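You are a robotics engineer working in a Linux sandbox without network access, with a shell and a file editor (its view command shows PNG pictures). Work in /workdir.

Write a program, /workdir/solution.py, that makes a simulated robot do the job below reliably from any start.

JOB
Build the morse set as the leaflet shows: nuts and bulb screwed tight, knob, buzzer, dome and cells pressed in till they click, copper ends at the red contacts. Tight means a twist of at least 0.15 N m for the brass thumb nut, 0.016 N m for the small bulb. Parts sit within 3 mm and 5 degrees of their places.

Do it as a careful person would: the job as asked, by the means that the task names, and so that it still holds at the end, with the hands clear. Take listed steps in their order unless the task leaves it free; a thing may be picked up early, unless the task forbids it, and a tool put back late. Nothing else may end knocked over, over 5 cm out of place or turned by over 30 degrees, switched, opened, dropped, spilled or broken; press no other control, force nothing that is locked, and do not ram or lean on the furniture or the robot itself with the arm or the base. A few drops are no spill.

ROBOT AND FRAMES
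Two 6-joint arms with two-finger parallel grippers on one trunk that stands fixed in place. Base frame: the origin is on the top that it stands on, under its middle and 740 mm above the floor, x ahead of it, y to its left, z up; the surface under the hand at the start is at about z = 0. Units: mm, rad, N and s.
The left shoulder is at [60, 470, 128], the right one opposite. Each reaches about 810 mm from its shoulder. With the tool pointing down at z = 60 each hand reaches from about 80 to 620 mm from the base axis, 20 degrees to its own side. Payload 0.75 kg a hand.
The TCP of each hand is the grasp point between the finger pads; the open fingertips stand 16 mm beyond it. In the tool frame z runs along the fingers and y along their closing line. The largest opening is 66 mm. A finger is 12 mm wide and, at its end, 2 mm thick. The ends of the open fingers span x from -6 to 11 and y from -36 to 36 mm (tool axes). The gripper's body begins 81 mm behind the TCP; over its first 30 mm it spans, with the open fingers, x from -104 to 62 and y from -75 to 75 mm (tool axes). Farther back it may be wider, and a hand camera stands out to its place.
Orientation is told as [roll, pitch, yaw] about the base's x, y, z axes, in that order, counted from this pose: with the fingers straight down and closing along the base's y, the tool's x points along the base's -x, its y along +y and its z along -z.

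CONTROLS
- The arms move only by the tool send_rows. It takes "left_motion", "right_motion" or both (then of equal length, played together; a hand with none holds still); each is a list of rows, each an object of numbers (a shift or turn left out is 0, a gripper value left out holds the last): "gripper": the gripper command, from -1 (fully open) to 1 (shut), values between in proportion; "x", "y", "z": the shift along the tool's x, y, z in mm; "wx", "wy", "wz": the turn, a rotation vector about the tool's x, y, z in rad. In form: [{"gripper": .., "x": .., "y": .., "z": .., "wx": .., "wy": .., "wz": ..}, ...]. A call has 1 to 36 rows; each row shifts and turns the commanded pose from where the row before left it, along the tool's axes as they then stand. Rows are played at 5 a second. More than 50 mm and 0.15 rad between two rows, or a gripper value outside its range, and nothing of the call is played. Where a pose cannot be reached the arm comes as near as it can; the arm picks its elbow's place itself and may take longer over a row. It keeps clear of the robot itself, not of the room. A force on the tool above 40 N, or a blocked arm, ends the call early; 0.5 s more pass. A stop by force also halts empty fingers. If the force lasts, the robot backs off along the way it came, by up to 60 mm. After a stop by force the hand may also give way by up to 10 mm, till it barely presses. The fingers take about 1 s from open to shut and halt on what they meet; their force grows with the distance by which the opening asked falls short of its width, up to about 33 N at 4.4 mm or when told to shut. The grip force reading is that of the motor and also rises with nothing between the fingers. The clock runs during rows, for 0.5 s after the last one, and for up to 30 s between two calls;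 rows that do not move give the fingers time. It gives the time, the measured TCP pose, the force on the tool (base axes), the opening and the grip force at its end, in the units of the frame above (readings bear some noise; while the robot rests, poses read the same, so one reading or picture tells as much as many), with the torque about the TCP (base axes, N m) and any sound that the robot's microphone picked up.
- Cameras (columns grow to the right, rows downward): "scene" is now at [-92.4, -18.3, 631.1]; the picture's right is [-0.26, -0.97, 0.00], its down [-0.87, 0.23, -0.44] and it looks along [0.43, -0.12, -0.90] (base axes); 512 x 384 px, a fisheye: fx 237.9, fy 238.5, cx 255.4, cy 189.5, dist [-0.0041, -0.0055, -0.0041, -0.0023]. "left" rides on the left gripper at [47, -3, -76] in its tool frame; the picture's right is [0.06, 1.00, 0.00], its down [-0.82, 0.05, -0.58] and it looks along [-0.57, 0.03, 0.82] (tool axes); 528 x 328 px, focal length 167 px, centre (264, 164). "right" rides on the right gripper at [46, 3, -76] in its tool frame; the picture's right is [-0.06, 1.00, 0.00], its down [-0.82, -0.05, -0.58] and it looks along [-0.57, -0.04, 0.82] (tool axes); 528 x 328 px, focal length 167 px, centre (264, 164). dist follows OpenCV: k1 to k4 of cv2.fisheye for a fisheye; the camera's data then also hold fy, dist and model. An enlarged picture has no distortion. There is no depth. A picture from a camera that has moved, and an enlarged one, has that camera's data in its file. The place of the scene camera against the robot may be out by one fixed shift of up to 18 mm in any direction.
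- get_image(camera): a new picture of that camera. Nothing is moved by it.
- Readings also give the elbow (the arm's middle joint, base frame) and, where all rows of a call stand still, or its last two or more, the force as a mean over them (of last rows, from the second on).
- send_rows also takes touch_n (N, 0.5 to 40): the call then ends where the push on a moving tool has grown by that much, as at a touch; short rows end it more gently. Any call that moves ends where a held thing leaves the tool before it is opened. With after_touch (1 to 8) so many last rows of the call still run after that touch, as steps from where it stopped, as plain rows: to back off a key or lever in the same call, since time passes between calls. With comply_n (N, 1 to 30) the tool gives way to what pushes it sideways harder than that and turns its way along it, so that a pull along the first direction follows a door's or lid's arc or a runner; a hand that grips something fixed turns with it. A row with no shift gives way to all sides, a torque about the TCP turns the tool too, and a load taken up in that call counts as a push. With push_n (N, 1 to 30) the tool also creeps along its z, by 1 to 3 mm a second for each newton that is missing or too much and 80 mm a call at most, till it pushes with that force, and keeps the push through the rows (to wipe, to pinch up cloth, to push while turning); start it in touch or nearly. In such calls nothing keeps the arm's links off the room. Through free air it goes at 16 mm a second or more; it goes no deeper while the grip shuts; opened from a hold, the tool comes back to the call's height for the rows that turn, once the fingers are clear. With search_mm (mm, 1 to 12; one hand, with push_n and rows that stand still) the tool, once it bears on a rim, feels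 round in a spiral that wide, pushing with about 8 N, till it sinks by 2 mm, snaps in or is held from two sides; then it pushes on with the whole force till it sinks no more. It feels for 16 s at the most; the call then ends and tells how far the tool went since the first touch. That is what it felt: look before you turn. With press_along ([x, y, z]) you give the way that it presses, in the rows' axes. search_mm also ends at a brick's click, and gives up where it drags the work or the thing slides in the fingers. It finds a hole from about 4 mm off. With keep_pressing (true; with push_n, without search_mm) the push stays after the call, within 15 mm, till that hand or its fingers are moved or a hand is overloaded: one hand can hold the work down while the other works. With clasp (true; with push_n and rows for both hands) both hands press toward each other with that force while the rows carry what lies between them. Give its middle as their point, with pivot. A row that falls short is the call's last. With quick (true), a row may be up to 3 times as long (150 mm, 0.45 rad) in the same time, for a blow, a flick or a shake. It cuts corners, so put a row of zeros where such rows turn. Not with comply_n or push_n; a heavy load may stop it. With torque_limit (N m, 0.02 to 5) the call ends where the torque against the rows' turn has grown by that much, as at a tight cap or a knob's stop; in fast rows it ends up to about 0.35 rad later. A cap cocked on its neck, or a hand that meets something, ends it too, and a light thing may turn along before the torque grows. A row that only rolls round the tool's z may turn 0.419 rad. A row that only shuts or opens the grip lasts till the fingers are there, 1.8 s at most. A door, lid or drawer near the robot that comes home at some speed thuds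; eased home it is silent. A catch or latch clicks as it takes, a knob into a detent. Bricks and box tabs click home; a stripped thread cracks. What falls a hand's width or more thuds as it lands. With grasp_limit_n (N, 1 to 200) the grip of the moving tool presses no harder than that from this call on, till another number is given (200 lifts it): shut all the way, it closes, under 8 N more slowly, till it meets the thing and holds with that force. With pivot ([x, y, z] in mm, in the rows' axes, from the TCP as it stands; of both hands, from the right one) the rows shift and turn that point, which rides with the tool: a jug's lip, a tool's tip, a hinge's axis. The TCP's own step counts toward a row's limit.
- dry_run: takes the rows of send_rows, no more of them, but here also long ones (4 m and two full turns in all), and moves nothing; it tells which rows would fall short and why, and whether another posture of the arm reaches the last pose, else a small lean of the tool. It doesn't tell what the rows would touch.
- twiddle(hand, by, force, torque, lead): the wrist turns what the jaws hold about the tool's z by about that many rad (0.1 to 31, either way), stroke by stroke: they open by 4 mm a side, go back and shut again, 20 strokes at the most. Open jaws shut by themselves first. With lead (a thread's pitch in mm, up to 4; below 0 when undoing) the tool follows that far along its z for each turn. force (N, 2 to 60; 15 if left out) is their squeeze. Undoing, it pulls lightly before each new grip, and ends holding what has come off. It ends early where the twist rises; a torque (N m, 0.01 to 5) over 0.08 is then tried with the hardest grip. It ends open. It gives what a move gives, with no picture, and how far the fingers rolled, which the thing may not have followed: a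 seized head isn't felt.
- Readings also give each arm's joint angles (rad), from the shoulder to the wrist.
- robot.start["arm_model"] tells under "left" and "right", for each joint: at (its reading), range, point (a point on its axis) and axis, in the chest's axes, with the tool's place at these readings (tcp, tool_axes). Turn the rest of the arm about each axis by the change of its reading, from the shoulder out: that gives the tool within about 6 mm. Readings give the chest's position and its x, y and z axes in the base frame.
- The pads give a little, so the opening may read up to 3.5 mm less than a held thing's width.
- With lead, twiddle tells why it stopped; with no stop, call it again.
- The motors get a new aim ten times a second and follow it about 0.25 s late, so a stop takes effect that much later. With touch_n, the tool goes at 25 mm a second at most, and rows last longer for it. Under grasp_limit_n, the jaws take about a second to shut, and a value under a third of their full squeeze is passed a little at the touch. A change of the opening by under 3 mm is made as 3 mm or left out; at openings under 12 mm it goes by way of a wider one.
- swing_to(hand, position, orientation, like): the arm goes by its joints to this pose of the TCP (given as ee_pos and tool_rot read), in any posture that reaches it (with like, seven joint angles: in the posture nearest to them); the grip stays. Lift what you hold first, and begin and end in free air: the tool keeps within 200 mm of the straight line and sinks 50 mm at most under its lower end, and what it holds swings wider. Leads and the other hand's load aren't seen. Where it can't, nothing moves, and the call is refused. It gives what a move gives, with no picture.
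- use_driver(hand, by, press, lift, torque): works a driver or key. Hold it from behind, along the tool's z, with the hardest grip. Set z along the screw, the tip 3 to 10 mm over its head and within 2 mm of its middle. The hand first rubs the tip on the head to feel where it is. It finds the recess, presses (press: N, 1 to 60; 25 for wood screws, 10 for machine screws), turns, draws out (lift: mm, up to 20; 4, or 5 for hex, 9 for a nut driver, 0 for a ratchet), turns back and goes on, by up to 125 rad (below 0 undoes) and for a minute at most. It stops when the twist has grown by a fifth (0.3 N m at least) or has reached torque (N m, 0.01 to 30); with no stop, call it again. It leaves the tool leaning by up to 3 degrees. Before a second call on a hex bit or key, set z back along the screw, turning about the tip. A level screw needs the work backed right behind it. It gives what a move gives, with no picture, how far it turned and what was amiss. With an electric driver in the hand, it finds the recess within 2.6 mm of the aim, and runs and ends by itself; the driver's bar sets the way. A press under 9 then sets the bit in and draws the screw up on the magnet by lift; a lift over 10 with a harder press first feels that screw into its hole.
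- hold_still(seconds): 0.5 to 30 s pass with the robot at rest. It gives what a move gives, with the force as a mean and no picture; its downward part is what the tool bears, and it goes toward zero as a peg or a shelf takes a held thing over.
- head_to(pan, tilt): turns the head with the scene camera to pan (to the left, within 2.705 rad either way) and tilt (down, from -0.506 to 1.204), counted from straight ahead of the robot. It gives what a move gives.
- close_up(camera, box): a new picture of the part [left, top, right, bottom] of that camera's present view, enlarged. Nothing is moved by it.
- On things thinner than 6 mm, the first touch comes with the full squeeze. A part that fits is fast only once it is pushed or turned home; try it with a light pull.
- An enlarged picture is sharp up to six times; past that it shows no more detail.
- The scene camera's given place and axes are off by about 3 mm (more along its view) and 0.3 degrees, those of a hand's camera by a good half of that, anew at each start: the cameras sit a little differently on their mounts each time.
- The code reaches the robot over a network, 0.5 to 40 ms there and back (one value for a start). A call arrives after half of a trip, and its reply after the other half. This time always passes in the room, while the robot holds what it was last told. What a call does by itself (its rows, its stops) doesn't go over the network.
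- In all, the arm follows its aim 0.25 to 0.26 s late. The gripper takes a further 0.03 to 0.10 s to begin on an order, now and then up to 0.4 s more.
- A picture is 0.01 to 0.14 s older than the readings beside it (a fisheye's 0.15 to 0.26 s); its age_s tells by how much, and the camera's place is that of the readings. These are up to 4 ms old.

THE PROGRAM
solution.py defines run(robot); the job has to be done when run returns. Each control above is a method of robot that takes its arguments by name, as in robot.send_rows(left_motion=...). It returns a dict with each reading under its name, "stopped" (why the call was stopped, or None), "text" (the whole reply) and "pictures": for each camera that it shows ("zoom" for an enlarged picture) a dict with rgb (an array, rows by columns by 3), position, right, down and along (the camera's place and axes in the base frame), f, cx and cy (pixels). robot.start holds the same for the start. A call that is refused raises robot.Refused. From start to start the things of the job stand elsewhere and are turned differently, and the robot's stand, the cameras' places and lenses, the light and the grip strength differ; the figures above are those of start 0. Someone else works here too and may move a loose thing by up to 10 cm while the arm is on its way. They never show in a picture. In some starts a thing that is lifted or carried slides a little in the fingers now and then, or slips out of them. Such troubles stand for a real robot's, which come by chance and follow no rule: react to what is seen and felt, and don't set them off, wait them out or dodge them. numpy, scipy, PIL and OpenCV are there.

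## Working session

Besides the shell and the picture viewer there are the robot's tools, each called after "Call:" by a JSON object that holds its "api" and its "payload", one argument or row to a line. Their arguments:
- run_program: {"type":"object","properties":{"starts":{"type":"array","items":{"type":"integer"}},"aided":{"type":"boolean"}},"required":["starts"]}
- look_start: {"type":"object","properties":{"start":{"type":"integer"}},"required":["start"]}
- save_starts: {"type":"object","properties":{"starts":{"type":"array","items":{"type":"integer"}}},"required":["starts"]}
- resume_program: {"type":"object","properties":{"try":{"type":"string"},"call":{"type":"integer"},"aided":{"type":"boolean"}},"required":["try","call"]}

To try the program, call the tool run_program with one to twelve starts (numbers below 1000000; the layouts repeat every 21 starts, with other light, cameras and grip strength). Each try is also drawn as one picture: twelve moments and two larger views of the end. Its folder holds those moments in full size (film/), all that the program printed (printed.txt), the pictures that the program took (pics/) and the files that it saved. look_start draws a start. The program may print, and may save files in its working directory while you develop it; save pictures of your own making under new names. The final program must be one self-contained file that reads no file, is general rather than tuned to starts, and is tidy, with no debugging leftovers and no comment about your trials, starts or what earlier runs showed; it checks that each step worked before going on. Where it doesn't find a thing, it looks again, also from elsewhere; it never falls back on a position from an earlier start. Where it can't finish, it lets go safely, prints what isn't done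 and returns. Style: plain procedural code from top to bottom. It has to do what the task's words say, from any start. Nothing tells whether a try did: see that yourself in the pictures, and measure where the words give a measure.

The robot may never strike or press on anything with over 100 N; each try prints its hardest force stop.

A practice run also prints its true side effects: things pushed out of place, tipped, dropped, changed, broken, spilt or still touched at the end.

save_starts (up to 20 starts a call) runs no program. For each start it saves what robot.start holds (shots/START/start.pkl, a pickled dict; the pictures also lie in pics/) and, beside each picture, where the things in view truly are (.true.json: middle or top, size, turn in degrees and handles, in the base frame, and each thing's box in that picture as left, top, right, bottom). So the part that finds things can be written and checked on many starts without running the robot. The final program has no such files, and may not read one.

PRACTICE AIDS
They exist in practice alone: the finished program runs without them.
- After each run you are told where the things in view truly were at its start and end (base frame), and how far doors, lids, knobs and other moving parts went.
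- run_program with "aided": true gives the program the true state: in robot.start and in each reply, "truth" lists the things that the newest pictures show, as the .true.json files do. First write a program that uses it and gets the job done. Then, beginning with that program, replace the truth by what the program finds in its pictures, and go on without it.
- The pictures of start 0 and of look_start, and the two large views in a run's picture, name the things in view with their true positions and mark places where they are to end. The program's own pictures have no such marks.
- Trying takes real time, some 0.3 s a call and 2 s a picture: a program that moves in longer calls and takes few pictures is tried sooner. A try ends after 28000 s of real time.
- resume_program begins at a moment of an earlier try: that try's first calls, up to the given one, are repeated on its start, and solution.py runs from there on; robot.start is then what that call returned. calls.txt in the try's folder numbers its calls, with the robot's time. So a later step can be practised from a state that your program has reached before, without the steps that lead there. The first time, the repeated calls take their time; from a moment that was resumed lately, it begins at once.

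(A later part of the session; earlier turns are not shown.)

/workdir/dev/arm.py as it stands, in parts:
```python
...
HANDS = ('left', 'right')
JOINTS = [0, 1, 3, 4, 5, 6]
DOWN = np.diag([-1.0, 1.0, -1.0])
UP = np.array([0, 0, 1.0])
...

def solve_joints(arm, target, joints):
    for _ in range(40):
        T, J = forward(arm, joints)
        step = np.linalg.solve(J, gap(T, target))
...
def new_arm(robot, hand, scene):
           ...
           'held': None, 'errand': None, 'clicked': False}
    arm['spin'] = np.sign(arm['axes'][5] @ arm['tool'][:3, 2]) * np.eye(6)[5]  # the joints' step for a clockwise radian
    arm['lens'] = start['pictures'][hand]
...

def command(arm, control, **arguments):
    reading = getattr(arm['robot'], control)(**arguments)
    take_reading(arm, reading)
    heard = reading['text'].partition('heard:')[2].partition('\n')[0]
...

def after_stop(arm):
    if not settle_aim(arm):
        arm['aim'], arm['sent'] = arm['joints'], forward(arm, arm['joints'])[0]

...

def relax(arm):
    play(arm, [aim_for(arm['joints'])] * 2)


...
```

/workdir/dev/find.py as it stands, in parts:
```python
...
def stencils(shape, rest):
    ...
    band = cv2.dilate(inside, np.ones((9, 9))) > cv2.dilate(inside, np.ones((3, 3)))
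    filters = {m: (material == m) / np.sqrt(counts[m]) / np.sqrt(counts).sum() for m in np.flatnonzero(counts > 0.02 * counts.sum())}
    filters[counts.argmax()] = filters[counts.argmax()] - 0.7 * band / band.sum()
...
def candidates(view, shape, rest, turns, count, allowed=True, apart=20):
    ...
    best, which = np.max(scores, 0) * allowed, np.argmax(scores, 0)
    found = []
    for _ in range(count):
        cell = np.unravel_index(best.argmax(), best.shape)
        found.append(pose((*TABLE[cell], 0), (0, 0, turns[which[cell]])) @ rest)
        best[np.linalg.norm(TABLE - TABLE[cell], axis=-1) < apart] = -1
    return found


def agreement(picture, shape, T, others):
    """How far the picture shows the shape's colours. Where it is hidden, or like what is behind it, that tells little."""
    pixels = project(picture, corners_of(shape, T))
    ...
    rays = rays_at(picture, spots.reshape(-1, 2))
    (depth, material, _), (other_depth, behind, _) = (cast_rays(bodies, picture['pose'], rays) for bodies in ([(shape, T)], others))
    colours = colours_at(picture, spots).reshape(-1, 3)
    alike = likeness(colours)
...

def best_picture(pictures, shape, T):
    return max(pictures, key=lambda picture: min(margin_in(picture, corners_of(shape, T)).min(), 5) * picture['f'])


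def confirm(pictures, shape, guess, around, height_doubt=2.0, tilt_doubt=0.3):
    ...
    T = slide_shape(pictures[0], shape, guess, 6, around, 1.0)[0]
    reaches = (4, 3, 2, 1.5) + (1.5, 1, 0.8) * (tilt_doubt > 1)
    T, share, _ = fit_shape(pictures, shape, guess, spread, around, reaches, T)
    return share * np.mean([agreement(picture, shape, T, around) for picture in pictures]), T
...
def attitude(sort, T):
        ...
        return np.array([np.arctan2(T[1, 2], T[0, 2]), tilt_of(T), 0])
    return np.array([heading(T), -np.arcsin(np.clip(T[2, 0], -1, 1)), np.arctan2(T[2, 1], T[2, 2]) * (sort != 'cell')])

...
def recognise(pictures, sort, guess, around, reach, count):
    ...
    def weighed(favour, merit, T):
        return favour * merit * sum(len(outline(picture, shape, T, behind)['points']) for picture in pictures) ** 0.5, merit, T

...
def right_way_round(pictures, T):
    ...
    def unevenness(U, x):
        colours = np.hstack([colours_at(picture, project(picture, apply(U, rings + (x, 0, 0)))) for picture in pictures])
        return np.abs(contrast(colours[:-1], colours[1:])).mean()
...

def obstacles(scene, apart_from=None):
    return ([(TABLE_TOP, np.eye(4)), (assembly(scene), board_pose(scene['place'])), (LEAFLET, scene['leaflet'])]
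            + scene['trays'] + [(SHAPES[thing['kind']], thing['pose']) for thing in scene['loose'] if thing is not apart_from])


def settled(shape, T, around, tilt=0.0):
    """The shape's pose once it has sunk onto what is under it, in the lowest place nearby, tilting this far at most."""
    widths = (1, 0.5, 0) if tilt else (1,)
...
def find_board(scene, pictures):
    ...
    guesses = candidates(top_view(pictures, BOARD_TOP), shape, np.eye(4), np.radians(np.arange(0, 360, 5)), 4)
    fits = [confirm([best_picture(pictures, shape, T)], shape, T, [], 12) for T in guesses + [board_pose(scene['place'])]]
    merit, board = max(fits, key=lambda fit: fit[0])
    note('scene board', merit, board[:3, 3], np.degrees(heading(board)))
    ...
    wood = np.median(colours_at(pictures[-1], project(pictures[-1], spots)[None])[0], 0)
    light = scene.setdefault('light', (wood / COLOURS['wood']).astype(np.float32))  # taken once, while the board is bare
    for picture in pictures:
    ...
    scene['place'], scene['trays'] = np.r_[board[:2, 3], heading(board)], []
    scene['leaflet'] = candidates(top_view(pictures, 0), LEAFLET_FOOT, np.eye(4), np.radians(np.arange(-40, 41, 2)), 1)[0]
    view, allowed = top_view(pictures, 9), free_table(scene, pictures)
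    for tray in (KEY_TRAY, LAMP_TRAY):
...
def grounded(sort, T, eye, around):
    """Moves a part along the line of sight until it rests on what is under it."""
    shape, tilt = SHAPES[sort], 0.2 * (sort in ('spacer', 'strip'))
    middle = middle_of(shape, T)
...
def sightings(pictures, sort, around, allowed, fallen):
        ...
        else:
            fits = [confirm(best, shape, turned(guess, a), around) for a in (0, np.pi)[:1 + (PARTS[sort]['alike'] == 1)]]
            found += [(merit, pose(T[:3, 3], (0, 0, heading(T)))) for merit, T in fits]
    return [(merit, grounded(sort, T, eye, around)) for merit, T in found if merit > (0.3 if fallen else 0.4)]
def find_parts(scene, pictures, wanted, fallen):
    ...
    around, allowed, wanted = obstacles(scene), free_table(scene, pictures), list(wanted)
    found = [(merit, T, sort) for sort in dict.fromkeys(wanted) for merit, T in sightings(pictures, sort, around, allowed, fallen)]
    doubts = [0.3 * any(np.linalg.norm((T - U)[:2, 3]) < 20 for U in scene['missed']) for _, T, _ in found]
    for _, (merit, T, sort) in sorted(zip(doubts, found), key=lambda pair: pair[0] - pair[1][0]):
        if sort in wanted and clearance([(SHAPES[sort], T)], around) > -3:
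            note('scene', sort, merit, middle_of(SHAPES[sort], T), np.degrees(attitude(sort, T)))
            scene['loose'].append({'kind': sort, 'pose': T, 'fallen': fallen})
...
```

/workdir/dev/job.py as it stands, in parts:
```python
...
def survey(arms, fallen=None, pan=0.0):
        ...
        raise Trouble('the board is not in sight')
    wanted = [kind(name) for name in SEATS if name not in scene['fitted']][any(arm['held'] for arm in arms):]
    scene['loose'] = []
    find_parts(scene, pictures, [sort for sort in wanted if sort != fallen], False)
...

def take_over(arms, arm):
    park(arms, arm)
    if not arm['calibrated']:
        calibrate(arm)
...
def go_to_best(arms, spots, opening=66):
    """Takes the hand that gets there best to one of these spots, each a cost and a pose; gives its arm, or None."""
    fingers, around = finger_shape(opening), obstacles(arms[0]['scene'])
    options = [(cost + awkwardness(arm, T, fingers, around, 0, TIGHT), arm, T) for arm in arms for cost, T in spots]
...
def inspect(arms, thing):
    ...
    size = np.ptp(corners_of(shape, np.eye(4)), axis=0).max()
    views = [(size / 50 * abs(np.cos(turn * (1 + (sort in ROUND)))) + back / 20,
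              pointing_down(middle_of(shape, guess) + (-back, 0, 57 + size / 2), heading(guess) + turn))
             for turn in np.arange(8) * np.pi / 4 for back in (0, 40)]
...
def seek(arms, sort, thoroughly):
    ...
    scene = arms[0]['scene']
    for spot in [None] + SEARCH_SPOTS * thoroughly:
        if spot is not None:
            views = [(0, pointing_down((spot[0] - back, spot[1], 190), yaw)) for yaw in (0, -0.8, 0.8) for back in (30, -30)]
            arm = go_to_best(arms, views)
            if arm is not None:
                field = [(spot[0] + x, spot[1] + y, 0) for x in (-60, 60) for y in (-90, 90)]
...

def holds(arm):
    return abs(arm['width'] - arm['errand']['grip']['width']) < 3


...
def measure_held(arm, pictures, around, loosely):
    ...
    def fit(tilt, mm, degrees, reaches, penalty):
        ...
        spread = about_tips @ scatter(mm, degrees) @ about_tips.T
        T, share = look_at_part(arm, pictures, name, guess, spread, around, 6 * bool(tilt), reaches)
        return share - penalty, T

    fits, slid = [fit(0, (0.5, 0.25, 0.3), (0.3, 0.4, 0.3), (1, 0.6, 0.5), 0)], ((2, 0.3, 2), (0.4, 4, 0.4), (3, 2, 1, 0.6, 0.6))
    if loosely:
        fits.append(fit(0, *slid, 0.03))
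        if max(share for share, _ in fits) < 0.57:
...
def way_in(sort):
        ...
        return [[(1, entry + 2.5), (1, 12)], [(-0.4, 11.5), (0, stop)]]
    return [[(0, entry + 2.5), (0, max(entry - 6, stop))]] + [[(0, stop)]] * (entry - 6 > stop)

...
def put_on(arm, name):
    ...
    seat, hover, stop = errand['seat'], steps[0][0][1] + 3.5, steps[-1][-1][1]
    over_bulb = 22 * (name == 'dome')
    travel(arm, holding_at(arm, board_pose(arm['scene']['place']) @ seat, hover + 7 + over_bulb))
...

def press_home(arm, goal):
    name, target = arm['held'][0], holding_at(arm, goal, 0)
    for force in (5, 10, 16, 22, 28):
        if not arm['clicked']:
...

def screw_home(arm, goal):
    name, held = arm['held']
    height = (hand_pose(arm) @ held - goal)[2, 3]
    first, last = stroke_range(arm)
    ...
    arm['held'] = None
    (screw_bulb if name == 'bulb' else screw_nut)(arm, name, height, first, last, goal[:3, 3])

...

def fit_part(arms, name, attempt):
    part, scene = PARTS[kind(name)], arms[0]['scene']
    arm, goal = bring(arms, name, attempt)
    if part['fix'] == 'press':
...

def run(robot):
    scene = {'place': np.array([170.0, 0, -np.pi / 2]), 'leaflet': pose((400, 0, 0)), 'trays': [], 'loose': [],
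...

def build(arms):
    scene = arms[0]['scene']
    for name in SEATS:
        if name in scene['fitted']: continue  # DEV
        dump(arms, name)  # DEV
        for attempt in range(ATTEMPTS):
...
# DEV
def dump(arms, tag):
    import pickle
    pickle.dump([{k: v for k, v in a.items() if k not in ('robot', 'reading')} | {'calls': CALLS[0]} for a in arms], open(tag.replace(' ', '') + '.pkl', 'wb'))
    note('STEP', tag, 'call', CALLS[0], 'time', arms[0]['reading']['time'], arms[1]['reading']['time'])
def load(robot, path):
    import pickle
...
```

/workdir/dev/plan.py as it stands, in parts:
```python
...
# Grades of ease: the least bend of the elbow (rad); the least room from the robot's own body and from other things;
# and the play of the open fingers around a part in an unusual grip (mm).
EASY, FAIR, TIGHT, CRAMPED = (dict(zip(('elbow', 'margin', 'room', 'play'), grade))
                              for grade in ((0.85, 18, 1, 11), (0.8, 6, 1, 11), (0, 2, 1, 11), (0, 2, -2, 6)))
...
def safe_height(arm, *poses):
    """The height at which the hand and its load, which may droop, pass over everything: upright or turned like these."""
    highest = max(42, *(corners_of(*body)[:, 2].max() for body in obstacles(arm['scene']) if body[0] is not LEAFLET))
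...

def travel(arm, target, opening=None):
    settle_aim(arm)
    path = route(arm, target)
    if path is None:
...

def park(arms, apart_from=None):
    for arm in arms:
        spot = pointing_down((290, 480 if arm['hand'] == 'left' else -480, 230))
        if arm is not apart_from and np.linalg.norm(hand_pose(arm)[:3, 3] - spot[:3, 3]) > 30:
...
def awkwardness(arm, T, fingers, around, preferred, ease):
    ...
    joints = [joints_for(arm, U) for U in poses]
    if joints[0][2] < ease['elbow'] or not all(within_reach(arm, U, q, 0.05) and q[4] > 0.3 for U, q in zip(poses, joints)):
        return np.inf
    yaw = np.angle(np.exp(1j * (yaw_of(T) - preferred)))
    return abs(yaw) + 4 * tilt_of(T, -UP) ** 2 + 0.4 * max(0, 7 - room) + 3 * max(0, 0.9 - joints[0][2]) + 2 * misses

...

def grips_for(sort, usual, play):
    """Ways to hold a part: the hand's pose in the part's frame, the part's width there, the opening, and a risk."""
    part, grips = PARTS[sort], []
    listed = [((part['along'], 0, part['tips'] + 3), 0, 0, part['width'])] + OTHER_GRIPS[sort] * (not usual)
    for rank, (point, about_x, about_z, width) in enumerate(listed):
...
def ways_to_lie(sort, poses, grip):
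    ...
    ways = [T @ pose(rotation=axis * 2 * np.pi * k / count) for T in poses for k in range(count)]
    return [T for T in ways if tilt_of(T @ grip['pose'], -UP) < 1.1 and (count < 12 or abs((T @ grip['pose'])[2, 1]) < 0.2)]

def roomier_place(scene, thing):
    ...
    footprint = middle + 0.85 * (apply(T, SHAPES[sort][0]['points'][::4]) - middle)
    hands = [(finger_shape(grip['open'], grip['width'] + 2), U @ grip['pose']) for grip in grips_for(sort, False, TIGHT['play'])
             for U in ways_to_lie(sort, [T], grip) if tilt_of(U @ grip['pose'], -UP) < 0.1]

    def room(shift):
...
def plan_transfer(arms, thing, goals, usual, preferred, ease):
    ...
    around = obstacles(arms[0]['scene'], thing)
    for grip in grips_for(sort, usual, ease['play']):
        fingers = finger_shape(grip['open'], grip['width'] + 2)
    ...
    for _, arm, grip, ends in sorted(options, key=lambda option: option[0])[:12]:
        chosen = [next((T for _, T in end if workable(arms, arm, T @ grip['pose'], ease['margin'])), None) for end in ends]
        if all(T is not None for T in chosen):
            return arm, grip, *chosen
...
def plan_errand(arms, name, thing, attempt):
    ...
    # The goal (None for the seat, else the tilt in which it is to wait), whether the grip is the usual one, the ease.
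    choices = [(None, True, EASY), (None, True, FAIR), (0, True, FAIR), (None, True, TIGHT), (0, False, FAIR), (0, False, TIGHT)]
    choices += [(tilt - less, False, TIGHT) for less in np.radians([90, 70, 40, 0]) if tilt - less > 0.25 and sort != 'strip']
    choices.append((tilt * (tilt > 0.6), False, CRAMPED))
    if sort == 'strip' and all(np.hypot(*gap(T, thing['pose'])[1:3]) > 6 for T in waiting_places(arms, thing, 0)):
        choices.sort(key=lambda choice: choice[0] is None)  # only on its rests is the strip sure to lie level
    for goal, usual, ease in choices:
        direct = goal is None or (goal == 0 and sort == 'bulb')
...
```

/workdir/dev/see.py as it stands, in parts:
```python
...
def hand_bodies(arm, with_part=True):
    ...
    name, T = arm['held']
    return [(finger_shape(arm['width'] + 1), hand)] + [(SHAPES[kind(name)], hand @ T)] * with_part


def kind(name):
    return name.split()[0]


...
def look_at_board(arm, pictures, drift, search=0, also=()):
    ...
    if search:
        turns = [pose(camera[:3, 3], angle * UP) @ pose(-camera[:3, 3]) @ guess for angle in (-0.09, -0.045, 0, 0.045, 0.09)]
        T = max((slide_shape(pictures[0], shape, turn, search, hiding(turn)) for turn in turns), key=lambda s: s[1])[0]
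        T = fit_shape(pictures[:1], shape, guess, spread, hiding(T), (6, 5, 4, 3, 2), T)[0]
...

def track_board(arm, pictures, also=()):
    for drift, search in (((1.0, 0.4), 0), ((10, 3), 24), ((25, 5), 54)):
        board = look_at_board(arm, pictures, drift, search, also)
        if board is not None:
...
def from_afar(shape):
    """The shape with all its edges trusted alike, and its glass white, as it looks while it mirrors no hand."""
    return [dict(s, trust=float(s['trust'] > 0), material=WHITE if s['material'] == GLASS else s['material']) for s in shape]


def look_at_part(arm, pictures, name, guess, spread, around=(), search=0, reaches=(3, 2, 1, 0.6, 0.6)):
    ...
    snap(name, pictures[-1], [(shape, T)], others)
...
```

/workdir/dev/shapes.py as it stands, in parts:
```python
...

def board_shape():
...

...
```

```bash
cd /workdir/tmp && cat > e2.py <<'E'
from ed import *
# ---- vis
sub('vis',"import numpy as np\nimport cv2\n","import cv2\nimport numpy as np\n")
sub('vis',"def pose(position=(0, 0, 0), rotation=None):\n","def pose(position=(0, 0, 0), rotation=None):\n    \"\"\"A 4 x 4 pose; the rotation is a matrix or a rotation vector.\"\"\"\n")
sub('vis','''    """A convex solid with its faces and with points all along its edges."""''',
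'''    """A convex solid with its faces and with points all along its edges. A shape is a list of solids.

    trust weighs its edges in a fit; with creases, its sharp edges count even where they are not on its outline."""''')
sub('vis',"""    return [solid(MATERIALS[s['material']], apply(T, s['corners']), trust * s['trust'], s['sharp'].any()) for s in shape]""",
"""    return [solid(MATERIALS[s['material']], apply(T, s['corners']), trust * s['trust'], s['sharp'].any())
            for s in shape]""")
sub('vis',"""    return picture['pose'] @ pose(rotation=turn) @ inverse(picture['pose']) @ T, score.max() / marks['trust'][some].sum()""",
"""    swing = picture['pose'] @ pose(rotation=turn) @ inverse(picture['pose'])
    return swing @ T, score.max() / marks['trust'][some].sum()""")
sub('vis',"def edge_strength(change, step):\n","def edge_strength(change, step):\n    \"\"\"How much of a change of colour goes the expected way; all of it where no way is expected.\"\"\"\n")
sub('vis',"""# ---------------------------------------------------------------- poses

def""","""# ---------------------------------------------------------------- poses


def""")
sub('vis',"""fitting a shape to pictures

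def""","""fitting a shape to pictures


def""")
sub('vis',"import Rotation\n\n\n#","import Rotation\n\n#")

# ---- shapes
sub('shapes',"""            shape += [box('dark', (x + side * 13.65, x + side * 16.38), (y - 28.65, y + 28.65), (floor, 28.4), trust=0.5),
                      box(end, (x - 12.6, x + 12.6), (y + side * 25.9, y + side * 28.8), (floor, 38.8), trust=0.5)]""",
"""            wall, contact = (x + side * 13.65, x + side * 16.38), (y + side * 25.9, y + side * 28.8)
            shape += [box('dark', wall, (y - 28.65, y + 28.65), (floor, 28.4), trust=0.5),
                      box(end, (x - 12.6, x + 12.6), contact, (floor, 38.8), trust=0.5)]""")
sub('shapes',"def board_shape():\n","def board_shape():\n    \"\"\"The bare board with its post, buzzer ring, lamp socket, studs, cell holders and wires.\"\"\"\n")
fn('shapes','finger_shape','''
def finger_shape(*openings):
    """Both fingers in the tool's frame, as they pass through these openings. Their roots only hide things."""
    wedge = [(x, y, 16) for x in (-1.1, 8.9) for y in (-0.08, 1.4)]
    wedge += [(x, y, -24) for x in (-15.6, 17) for y in (4, 18.8)]
    ribs = [(-17, -24, 4, 19), (18, -24, 4, 19), (-29, -52, 6, 27), (25, -36, 5, 26),
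            (32, -48, 5, 25), (32, -58, 5, 25), (20, -74, 6, 25), (-20, -74, 6, 25)]
    root = [(x, y, z) for x, z, inner, outer in ribs for y in (inner, outer)]
    return [solid(material, [(x, side * (y + opening / 2), z) for opening in openings for x, y, z in corners], trust)
            for side in (-1, 1) for material, corners, trust in (('dark', wedge, 1), ('any', root, 0))]
''')
sub('shapes',"""LAMP_TRAY = (tray_shape(109, 84) + [box('grey', (30, 70), (y - 1.5, y + 1.5), (TRAY_FLOOR, 11), trust=0) for y in (-50, -20, 20, 50)]
""","""LAMP_TRAY = (tray_shape(109, 84)
             + [box('grey', (30, 70), (y - 1.5, y + 1.5), (TRAY_FLOOR, 11), trust=0) for y in (-50, -20, 20, 50)]
""")
sub('shapes',"(-130, -81), trust=0), box('any', (-50, 50)","(-130, -81), trust=0),\n                box('any', (-50, 50)")
sub('shapes',"sides=24), disc('any', 7.4, 0.03), disc('black', 3.05, 0, sides=24)],","sides=24), disc('any', 7.4, 0.03),\n            disc('black', 3.05, 0, sides=24)],")
sub('shapes',"trust=0.3), lying('grey', [(9.1","trust=0.3),\n             lying('grey', [(9.1")
sub('shapes',"trust=0)]}\n\n\n# Where","trust=0)]}\n\n# Where")
sub('shapes',"'bulb': [((0, 0, 8), 0, 0, 10.5)], 'dome'","\n               'bulb': [((0, 0, 8), 0, 0, 10.5)],\n               'dome'")
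sub('shapes',"90, 0, 19)], \n","90, 0, 19)],\n")
sub('shapes',"NUT_TWIST, BULB_TWIST = 0.2, 0.07  # the least twist of the wrist (N m), its own friction included, that shows them to be tight",
"# The least twist of the wrist (N m), its own friction included, that shows a nut and the bulb to be tight.\nNUT_TWIST, BULB_TWIST = 0.2, 0.07")
sub('shapes',"# entry, stop: how far above its seat it first meets the board, and where it comes to bear; fix: what makes it fast;",
"# entry, stop: how far above its seat it starts to fit, and where it comes to bear; fix: what makes it fast;")

# ---- arm
sub('arm',"def solve_joints(arm, target, joints):\n","def solve_joints(arm, target, joints):\n    \"\"\"The joint angles near these that put the tool at the target.\"\"\"\n")
sub('arm',"def command(arm, control, **arguments):\n","def command(arm, control, **arguments):\n    \"\"\"Calls one of the robot's controls, takes its readings, and listens for a click.\"\"\"\n")
sub('arm',"def after_stop(arm):\n","def after_stop(arm):\n    \"\"\"Takes up the commands anew from where the arm is.\"\"\"\n")
sub('arm',"def relax(arm):\n","def relax(arm):\n    \"\"\"Stops pushing.\"\"\"\n")
sub('arm',"""    arm['spin'] = np.sign(arm['axes'][5] @ arm['tool'][:3, 2]) * np.eye(6)[5]  # the joints' step for a clockwise radian""",
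"""    arm['spin'] = np.sign(arm['axes'][5] @ arm['tool'][:3, 2]) * np.eye(6)[5]  # the joints' step for a clockwise roll""")
sub('arm',"JOINTS = [0, 1, 3, 4, 5, 6]\n","JOINTS = [0, 1, 3, 4, 5, 6]  # those that turn, of the seven that are read\n")

# ---- see
sub('see',"""    return [(finger_shape(arm['width'] + 1), hand)] + [(SHAPES[kind(name)], hand @ T)] * with_part""",
"""    fingers = finger_shape(arm['width'] + 1), hand
    return [fingers, (SHAPES[kind(name)], hand @ T)] if with_part else [fingers]""")
sub('see',"""        turns = [pose(camera[:3, 3], angle * UP) @ pose(-camera[:3, 3]) @ guess for angle in (-0.09, -0.045, 0, 0.045, 0.09)]
""","""        turns = [pose(camera[:3, 3], angle * UP) @ pose(-camera[:3, 3]) @ guess for angle in 0.045 * np.arange(-2, 3)]
""")
sub('see',"""    drift is how far the board may have gone since the last look (mm, degrees).\"\"\"""",
"""    drift is how far the board may have gone since the last look (mm, degrees), search how far it is sought (pixels),
    and also lists further shapes on the board, each with its pose there.\"\"\"""")
sub('see',"def track_board(arm, pictures, also=()):\n","def track_board(arm, pictures, also=()):\n    \"\"\"The board's pose, sought ever farther from its last place.\"\"\"\n")
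sub('see',"""    return [dict(s, trust=float(s['trust'] > 0), material=WHITE if s['material'] == GLASS else s['material']) for s in shape]""",
"""    return [dict(s, trust=float(s['trust'] > 0), material=WHITE if s['material'] == GLASS else s['material'])
            for s in shape]""")
sub('see',"""    T, share, information = fit_shape(pictures, shape, guess, spread, others, reaches, T)
    note(name, share, gap(guess, T) * [1, 1, 1, 57.3, 57.3, 57.3], 'sd', np.sqrt(np.diag(np.linalg.inv(information + np.linalg.inv(spread)))) * [1, 1, 1, 57.3, 57.3, 57.3])""",
"""    T, share, _ = fit_shape(pictures, shape, guess, spread, others, reaches, T)
    note(name, share, gap(guess, T) * [1, 1, 1, 57.3, 57.3, 57.3])""")
sub('see',"def kind(name):\n","def kind(name):\n    \"\"\"A part's name without its number.\"\"\"\n")

# ---- find
sub('find',"""    filters = {m: (material == m) / np.sqrt(counts[m]) / np.sqrt(counts).sum() for m in np.flatnonzero(counts > 0.02 * counts.sum())}""",
"""    common = np.flatnonzero(counts > 0.02 * counts.sum())
    filters = {m: (material == m) / np.sqrt(counts[m]) / np.sqrt(counts).sum() for m in common}""")
sub('find','''"""How far the picture shows the shape's colours. Where it is hidden, or like what is behind it, that tells little."""''',
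'''"""How far the picture shows the shape's colours. Spots that are hidden, or like their background, tell little."""''')
sub('find',"""    (depth, material, _), (other_depth, behind, _) = (cast_rays(bodies, picture['pose'], rays) for bodies in ([(shape, T)], others))
""","""    depth, material, _ = cast_rays([(shape, T)], picture['pose'], rays)
    other_depth, behind, _ = cast_rays(others, picture['pose'], rays)
""")
sub('find',"def best_picture(pictures, shape, T):\n","def best_picture(pictures, shape, T):\n    \"\"\"The most enlarged picture that shows all of the shape.\"\"\"\n")
sub('find',"""    reaches = (4, 3, 2, 1.5) + (1.5, 1, 0.8) * (tilt_doubt > 1)
""","""    reaches = (4, 3, 2, 1.5, 1.5, 1, 0.8) if tilt_doubt > 1 else (4, 3, 2, 1.5)
""")
sub('find',"""    return np.array([heading(T), -np.arcsin(np.clip(T[2, 0], -1, 1)), np.arctan2(T[2, 1], T[2, 2]) * (sort != 'cell')])""",
"""    pitch = -np.arcsin(np.clip(T[2, 0], -1, 1))
    return np.array([heading(T), pitch, 0 if sort == 'cell' else np.arctan2(T[2, 1], T[2, 2])])""")
sub('find',"""        return favour * merit * sum(len(outline(picture, shape, T, behind)['points']) for picture in pictures) ** 0.5, merit, T""",
"""        edges = sum(len(outline(picture, shape, T, behind)['points']) for picture in pictures)
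        return favour * merit * edges ** 0.5, merit, T""")
sub('find',"""        colours = np.hstack([colours_at(picture, project(picture, apply(U, rings + (x, 0, 0)))) for picture in pictures])""",
"""        points = apply(U, rings + (x, 0, 0))
        colours = np.hstack([colours_at(picture, project(picture, points)) for picture in pictures])""")
fn('find','obstacles','''
def obstacles(scene, apart_from=None):
    """All that stands on the table, and the table, as shapes with their poses."""
    fixed = [(TABLE_TOP, np.eye(4)), (assembly(scene), board_pose(scene['place'])), (LEAFLET, scene['leaflet'])]
    loose = [(SHAPES[thing['kind']], thing['pose']) for thing in scene['loose'] if thing is not apart_from]
    return fixed + scene['trays'] + loose
''')
sub('find',"""    fits = [confirm([best_picture(pictures, shape, T)], shape, T, [], 12) for T in guesses + [board_pose(scene['place'])]]
""","""    guesses.append(board_pose(scene['place']))
    fits = [confirm([best_picture(pictures, shape, T)], shape, T, [], 12) for T in guesses]
""")
sub('find',"""    light = scene.setdefault('light', (wood / COLOURS['wood']).astype(np.float32))  # taken once, while the board is bare""",
"""    light = scene.setdefault('light', (wood / COLOURS['wood']).astype(np.float32))  # taken once, from the bare board""")
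sub('find',"""    scene['leaflet'] = candidates(top_view(pictures, 0), LEAFLET_FOOT, np.eye(4), np.radians(np.arange(-40, 41, 2)), 1)[0]
""","""    turns = np.radians(np.arange(-40, 41, 2))
    scene['leaflet'] = candidates(top_view(pictures, 0), LEAFLET_FOOT, np.eye(4), turns, 1)[0]
""")
sub('find',"""    shape, tilt = SHAPES[sort], 0.2 * (sort in ('spacer', 'strip'))""","""    shape, tilt = SHAPES[sort], 0.2 if sort in ('spacer', 'strip') else 0""")
sub('find',"""            fits = [confirm(best, shape, turned(guess, a), around) for a in (0, np.pi)[:1 + (PARTS[sort]['alike'] == 1)]]
""","""            ends = (0, np.pi) if PARTS[sort]['alike'] == 1 else (0,)
            fits = [confirm(best, shape, turned(guess, angle), around) for angle in ends]
""")
sub('find',"""    found = [(merit, T, sort) for sort in dict.fromkeys(wanted) for merit, T in sightings(pictures, sort, around, allowed, fallen)]
    doubts = [0.3 * any(np.linalg.norm((T - U)[:2, 3]) < 20 for U in scene['missed']) for _, T, _ in found]
    for _, (merit, T, sort) in sorted(zip(doubts, found), key=lambda pair: pair[0] - pair[1][0]):
""","""    found = []
    for sort in dict.fromkeys(wanted):
        for merit, T in sightings(pictures, sort, around, allowed, fallen):
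            missed_there = any(np.linalg.norm((T - U)[:2, 3]) < 20 for U in scene['missed'])
            found.append((merit - 0.3 if missed_there else merit, T, sort))
    for merit, T, sort in sorted(found, key=lambda sighting: -sighting[0]):
""")
sub('find',"    for merit, T, sort in sorted(found","    for _, T, sort in sorted(found")
sub('find',"note('scene', sort, merit, ","note('scene', sort, _, ")

# ---- plan
sub('plan','''"""The height at which the hand and its load, which may droop, pass over everything: upright or turned like these."""''',
'''"""The height at which the hand and its drooping load pass over everything, upright or turned like these poses."""''')
sub('plan',"def travel(arm, target, opening=None):\n","def travel(arm, target, opening=None):\n    \"\"\"Takes the hand to the target over the top of everything.\"\"\"\n")
sub('plan',"def park(arms, apart_from=None):\n","def park(arms, apart_from=None):\n    \"\"\"Takes the hands out to their own sides.\"\"\"\n")
sub('plan',"""    if joints[0][2] < ease['elbow'] or not all(within_reach(arm, U, q, 0.05) and q[4] > 0.3 for U, q in zip(poses, joints)):
        return np.inf
""","""    elbow = joints[0][2]
    if elbow < ease['elbow'] or not all(within_reach(arm, U, q, 0.05) and q[4] > 0.3 for U, q in zip(poses, joints)):
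        return np.inf
""")
sub('plan',"3 * max(0, 0.9 - joints[0][2])","3 * max(0, 0.9 - elbow)")
fn('plan','grips_for','''
def grips_for(sort, usual, leeway):
    """Ways to hold a part: the hand's pose in the part's frame, the part's width there, the opening, and a risk."""
    part, grips = PARTS[sort], []
    listed = [((0, 0, part['tips'] + 3), 0, 0, part['width'])]
    pitches = range(-180, 180, 10) if sort in ROUND else range(-50, 51, 25)
    for rank, (point, about_x, about_z, width) in enumerate(listed if usual else listed + OTHER_GRIPS[sort]):
        for flip in (0, 180) if part['alike'] == 1 or about_x else (0,):
            for pitch in (0,) if usual or about_x else pitches:
                turn = Rotation.from_euler('XZY', (about_x, about_z + flip, pitch), degrees=True).as_matrix()
                grips.append({'pose': pose(point, turn @ DOWN) @ pose((-part['aside'], 0, -13)), 'width': width,
                              'open': part['open'] if usual else width + leeway, 'risk': 0.35 * rank})
    return grips
'''.replace("((0, 0, part['tips']","((part['along'], 0, part['tips']"))
sub('plan',"('elbow', 'margin', 'room', 'play')","('elbow', 'margin', 'room', 'leeway')")
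sub('plan',"# and the play of the open fingers","# and the leeway of the open fingers")
sub('plan',"ease['play']","ease['leeway']")
sub('plan',"""    return [T for T in ways if tilt_of(T @ grip['pose'], -UP) < 1.1 and (count < 12 or abs((T @ grip['pose'])[2, 1]) < 0.2)]""",
"""    hands = [T @ grip['pose'] for T in ways]
    return [T for T, hand in zip(ways, hands) if tilt_of(hand, -UP) < 1.1 and (count < 12 or abs(hand[2, 1]) < 0.2)]""")
sub('plan',"""    hands = [(finger_shape(grip['open'], grip['width'] + 2), U @ grip['pose']) for grip in grips_for(sort, False, TIGHT['play'])
             for U in""","""    hands = [(finger_shape(grip['open'], grip['width'] + 2), U @ grip['pose'])
             for grip in grips_for(sort, False, TIGHT['leeway'])
             for U in""")
sub('plan',"""        chosen = [next((T for _, T in end if workable(arms, arm, T @ grip['pose'], ease['margin'])), None) for end in ends]""",
"""        chosen = [next((T for _, T in end if workable(arms, arm, T @ grip['pose'], ease['margin'])), None)
                  for end in ends]""")
sub('plan',"""    choices = [(None, True, EASY), (None, True, FAIR), (0, True, FAIR), (None, True, TIGHT), (0, False, FAIR), (0, False, TIGHT)]
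    choices += [(tilt - less, False, TIGHT) for less in np.radians([90, 70, 40, 0]) if tilt - less > 0.25 and sort != 'strip']
    choices.append((tilt * (tilt > 0.6), False, CRAMPED))
""","""    choices = [(None, True, EASY), (None, True, FAIR), (0, True, FAIR), (None, True, TIGHT),
               (0, False, FAIR), (0, False, TIGHT)]
    if sort != 'strip':
        choices += [(tilt - less, False, TIGHT) for less in np.radians([90, 70, 40, 0]) if tilt - less > 0.25]
    choices.append((tilt if tilt > 0.6 else 0, False, CRAMPED))
""")

# ---- job
sub('job',"""    wanted = [kind(name) for name in SEATS if name not in scene['fitted']][any(arm['held'] for arm in arms):]
""","""    in_hand = [arm['held'][0] for arm in arms if arm['held']]
    wanted = [kind(name) for name in SEATS if name not in scene['fitted'] and name not in in_hand]
""")
sub('job',"def take_over(arms, arm):\n","def take_over(arms, arm):\n    \"\"\"Makes this arm the one at work.\"\"\"\n")
sub('job',"""    views = [(size / 50 * abs(np.cos(turn * (1 + (sort in ROUND)))) + back / 20,
""","""    views = [(size / 50 * abs(np.cos(2 * turn if sort in ROUND else turn)) + back / 20,
""")
sub('job',"    for spot in [None] + SEARCH_SPOTS * thoroughly:\n","    for spot in [None, *SEARCH_SPOTS] if thoroughly else [None]:\n")
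sub('job',"""            views = [(0, pointing_down((spot[0] - back, spot[1], 190), yaw)) for yaw in (0, -0.8, 0.8) for back in (30, -30)]
""","""            views = [(0, pointing_down((spot[0] - back, spot[1], 190), yaw))
                     for yaw in (0, -0.8, 0.8) for back in (30, -30)]
""")
sub('job',"def holds(arm):\n","def holds(arm):\n    \"\"\"Whether the fingers are as far apart as the part in them is wide.\"\"\"\n")
sub('job',"""    fits, slid = [fit(0, (0.5, 0.25, 0.3), (0.3, 0.4, 0.3), (1, 0.6, 0.5), 0)], ((2, 0.3, 2), (0.4, 4, 0.4), (3, 2, 1, 0.6, 0.6))
    if loosely:
""","""    fits = [fit(0, (0.5, 0.25, 0.3), (0.3, 0.4, 0.3), (1, 0.6, 0.5), 0)]
    if loosely:
        slid = (2, 0.3, 2), (0.4, 4, 0.4), (3, 2, 1, 0.6, 0.6)
""")
sub('job',"around, 6 * bool(tilt), reaches)","around, 6 if tilt else 0, reaches)")
sub('job',"""    return [[(0, entry + 2.5), (0, max(entry - 6, stop))]] + [[(0, stop)]] * (entry - 6 > stop)""",
"""    if entry - 6 > stop:
        return [[(0, entry + 2.5), (0, entry - 6)], [(0, stop)]]
    return [[(0, entry + 2.5), (0, stop)]]""")
sub('job',"over_bulb = 22 * (name == 'dome')","over_bulb = 22 if name == 'dome' else 0")
sub('job',"def press_home(arm, goal):\n","def press_home(arm, goal):\n    \"\"\"Presses the held part harder and harder until it clicks.\"\"\"\n")
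sub('job',"def screw_home(arm, goal):\n","def screw_home(arm, goal):\n    \"\"\"Starts the held part on its thread and screws it tight.\"\"\"\n")
sub('job',"""    (screw_bulb if name == 'bulb' else screw_nut)(arm, name, height, first, last, goal[:3, 3])""",
"""    screw = screw_bulb if name == 'bulb' else screw_nut
    screw(arm, name, height, first, last, goal[:3, 3])""")
sub('job',"def fit_part(arms, name, attempt):\n","def fit_part(arms, name, attempt):\n    \"\"\"Brings the part, makes it fast, lets go, and checks how it sits.\"\"\"\n")
s=open('/workdir/dev/job.py').read()
a,b=s.index("def run(robot):"),s.index("# DEV\ndef dump")
s=s[:a]+'''def do_step(arms, name):
    """Fits one part, with a new look at the table after each trouble; False if no attempt succeeds."""
    dump(arms, name)  # DEV
    for attempt in range(ATTEMPTS):
        try:
            if attempt:
                back_off(arms, 2)
                survey(arms, kind(name), 0.2 * (attempt % 3 - 1))
            elif not arms[0]['scene']['loose']:
                survey(arms)
            fit_part(arms, name, attempt)
            return True
        except (Trouble, ValueError, arms[0]['robot'].Refused) as trouble:
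            print('%s: %s' % (name, trouble))
            note('TROUBLE', name, trouble, 'call', CALLS[0])
            if isinstance(trouble, ValueError): import traceback; note(traceback.format_exc())  # DEV
    return False


def finish(arms):
    """Lets go, takes the hands away, and tells what is left to do."""
    try:
        back_off(arms, 0)
        park(arms)
    except (Trouble, arms[0]['robot'].Refused) as trouble:
        print('The hands are not parked: %s' % trouble)
    left = [name for name in SEATS if name not in arms[0]['scene']['fitted']]
    print('Not done: ' + ', '.join(left) if left else 'The morse set is built.')


def run(robot):
    # What the survey finds: the board's place (x, y, turn), the leaflet, the trays and the loose parts;
    # then the parts fitted so far, and the poses at which a part or a grip was missed.
    scene = {'place': np.zeros(3), 'leaflet': np.eye(4), 'trays': [], 'loose': [], 'fitted': {}, 'missed': []}
    arms = [new_arm(robot, hand, scene) for hand in HANDS]
    for name in SEATS:
        if not do_step(arms, name):
            break
    finish(arms)


'''+s[b:].replace("def load(","def build(arms):\n    for name in SEATS:\n        if name not in arms[0]['scene']['fitted'] and not do_step(arms, name): break\n    finish(arms)\ndef load(")
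open('/workdir/dev/job.py','w').write(s)
E
python e2.py && cd .. && python dev/build.py && python tmp/lint.py v
```

```text
1932 lines
long 0 max 120
undefined move {'opening'}
no doc: ['inverse', 'apply', 'unit', 'camera_pose', 'box', 'disc', 'wire', 'corners_of', 'middle_of', 'eye_of', 'depth_in', 'project', 'rays_at', 'colours_at', 'tray_shape', 'read_pose', 'raised', 'take_reading', 'as_row', 'jaws', 'move', 'set_fingers', 'camera_at', 'board_pose', 'heading', 'turned', 'yaw_of', 'forget', 'check_grip', 'let_go', 'run']
[]
```

```bash
cd /workdir && cat tmp/f5.py; sed -i 's/np.array(\[170.0, *0, *-np.pi *\/ *2\])/np.zeros(3)/' tmp/f5.py tmp/x_slip.py; sed -i "s/'leaflet': *pose((400, *0, *0))/'leaflet': np.eye(4)/" tmp/f5.py tmp/x_slip.py; grep -n "place" tmp/f5.py tmp/x_slip.py
```

```text
# offline finder vs truth for runs: leaflet + parts
import sys,time,os,glob,json,re; sys.path[:0]=['/workdir/dev','/workdir/tmp']; os.chdir('/workdir/tmp')
from job import *
from pic import pic
import find
LOGS=[]
find.note=lambda *a: LOGS.append(a)
NAMES={'spacer':'spacer block','strip':'brass strip','nut':'brass thumb nut','cell':'round cell','knob':'key knob','buzzer':'buzzer','bulb':'small bulb','dome':'lamp dome'}
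def truth(run):
    n=int(re.search(r'start(\d+)',run).group(1))%21
    d=json.load(open('/workdir/shots/%d/pics/000_scene.true.json'%n))
    return d['things'] if isinstance(d,dict) else d
def zooms(run):
    Z=[pic(run,int(f.split("/")[-1][:3])) for f in sorted(glob.glob(run+"/pics/*zoom.png"))[:3]]
    for z in Z: z['pose']=camera_pose(z)
    return Z
if __name__=='__main__':
  for s in sys.argv[1:]:
   for run in sorted(glob.glob('/workdir/runs/'+s)):
    Z=zooms(run); tr=truth(run); LOGS.clear()
    scene={'place':np.array([170.0,0,-np.pi/2]),'leaflet':pose((400,0,0)),'loose':[],'fitted':{},'trays':[],'missed':[]}; t0=time.time()
    find_board(scene,Z); t1=time.time(); find_parts(scene,Z,map(kind,SEATS),False)
    L=[t for t in tr if 'leaflet' in t['name']]
    c=apply(scene['leaflet'],(96.5,0,0))
    print(run[-11:],'t %.1f %.1f'%(t1-t0,time.time()-t1),'leaflet err',(c[:2]-L[0]['centre'][:2]).round(0) if L else None, round(np.degrees(heading(scene['leaflet']))-L[0]['yaw']-90,1) if L else None, end=' | ')
    for a in LOGS:
        if a[0]=='light': print(a[1].round(2),end=' ')
        if a[0]=='scene':
            d=min((np.hypot(*(a[3][:2]-t['centre'][:2])) for t in tr if t['name']==NAMES[a[1]]),default=-1)
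            print('%s %.2f%s'%(a[1],a[2],'' if d<14 else ' !!%.0f'%d),end=' ')
    print('n',len(scene['loose']))
tmp/f5.py:21:    scene={'place':np.zeros(3),'leaflet': np.eye(4),'loose':[],'fitted':{},'trays':[],'missed':[]}; t0=time.time()
tmp/x_slip.py:6:    scene = {'place': np.zeros(3), 'leaflet': np.eye(4), 'trays': [], 'loose': [],
```

```bash
cd /workdir && OMP_NUM_THREADS=1 python tmp/f5.py '061*' > tmp/o1.txt & cd /workdir && OMP_NUM_THREADS=1 python tmp/f5.py '051*' > tmp/o2.txt; wait; cat /workdir/tmp/o1.txt /workdir/tmp/o2.txt | python -c "
import sys,re
for l in sys.stdin:
    a,b=l.split('|'); m=[float(x) for x in re.findall(r' (0\.\d\d)',b)]
    print(a,'min merit',min(m),'!!' in b and b, b.split()[-1])"
```

```text
061_start34 t 4.7 10.3 leaflet err None None  min merit 0.53 False 10
061_start35 t 4.5 10.1 leaflet err [  4. -56.] -1.0  min merit 0.56 False 10
061_start36 t 4.4 10.0 leaflet err [  9. -47.] -1.0  min merit 0.5 False 10
061_start37 t 4.9 8.3 leaflet err [ 7. -6.] 0.0  min merit 0.59 False 10
061_start38 t 5.0 9.5 leaflet err None None  min merit 0.55 False 10
061_start39 t 4.7 10.2 leaflet err [  3. -34.] -1.0  min merit 0.6 False 10
061_start40 t 4.2 8.3 leaflet err [  4. -46.] -1.0  min merit 0.55 False 10
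051_start22 t 4.6 10.1 leaflet err [  6. -63.] -1.0  min merit 0.63 False 10
051_start23 t 4.5 9.5 leaflet err [-4. -6.] 0.0  min merit 0.65 False 10
051_start24 t 4.8 12.3 leaflet err [ 15. -38.] 0.0  min merit 0.57 False 10
051_start25 t 4.6 10.6 leaflet err [ -3. -53.] -1.0  min merit 0.61 False 10
051_start26 t 4.3 8.7 leaflet err [-2. -3.] -1.0  min merit 0.57 False 10
051_start27 t 5.0 9.4 leaflet err [-6. -5.] 0.0  min merit 0.56 False 10
051_start28 t 4.1 8.5 leaflet err [17. 33.] 0.0  min merit 0.56 False 10
051_start31 t 4.2 8.4 leaflet err [ 0. -8.] 0.0  min merit 0.59 False 10
051_start32 t 4.2 8.3 leaflet err None None  min merit 0.59 False 10
051_start33 t 4.4 8.7 leaflet err [-2.  4.] -1.0  min merit 0.53 False 10Traceback (most recent call last):
  File "/workdir/tmp/f5.py", line 20, in <module>
    Z=zooms(run); tr=truth(run); LOGS.clear()
                     ~~~~~^^^^^
  File "/workdir/tmp/f5.py", line 11, in truth
    d=json.load(open('/workdir/shots/%d/pics/000_scene.true.json'%n))
                ~~~~^^^^^^^^^^^^^^^^^^^^^^^^^^^^^^^^^^^^^^^^^^^^^^^^
FileNotFoundError: [Errno 2] No such file or directory: '/workdir/shots/20/pics/000_scene.true.json'
```

```bash
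cd /workdir && python dev/build.py dev && cat tmp/ev.sh
```

```text
2019 lines
#!/bin/bash
# ev.sh RUN: events of a drop test (RUN ending in a digit after 'start' is exact)
if [ -d /workdir/runs/$1 ]; then L=/workdir/runs/$1; else L=$(ls -d /workdir/runs/$1*); fi
for d in $L; do echo "== $(basename $d)"; grep "^PLAN\|^TROUBLE\|^TRUTH\|^INSPECT\|REFUSED\|refused\|^STEP.*_" $d/log.txt | grep -v "forced drop" | sed 's/, /,/g; s/\.[0-9]*//3g' | cut -c1-${2:-160}; done
```

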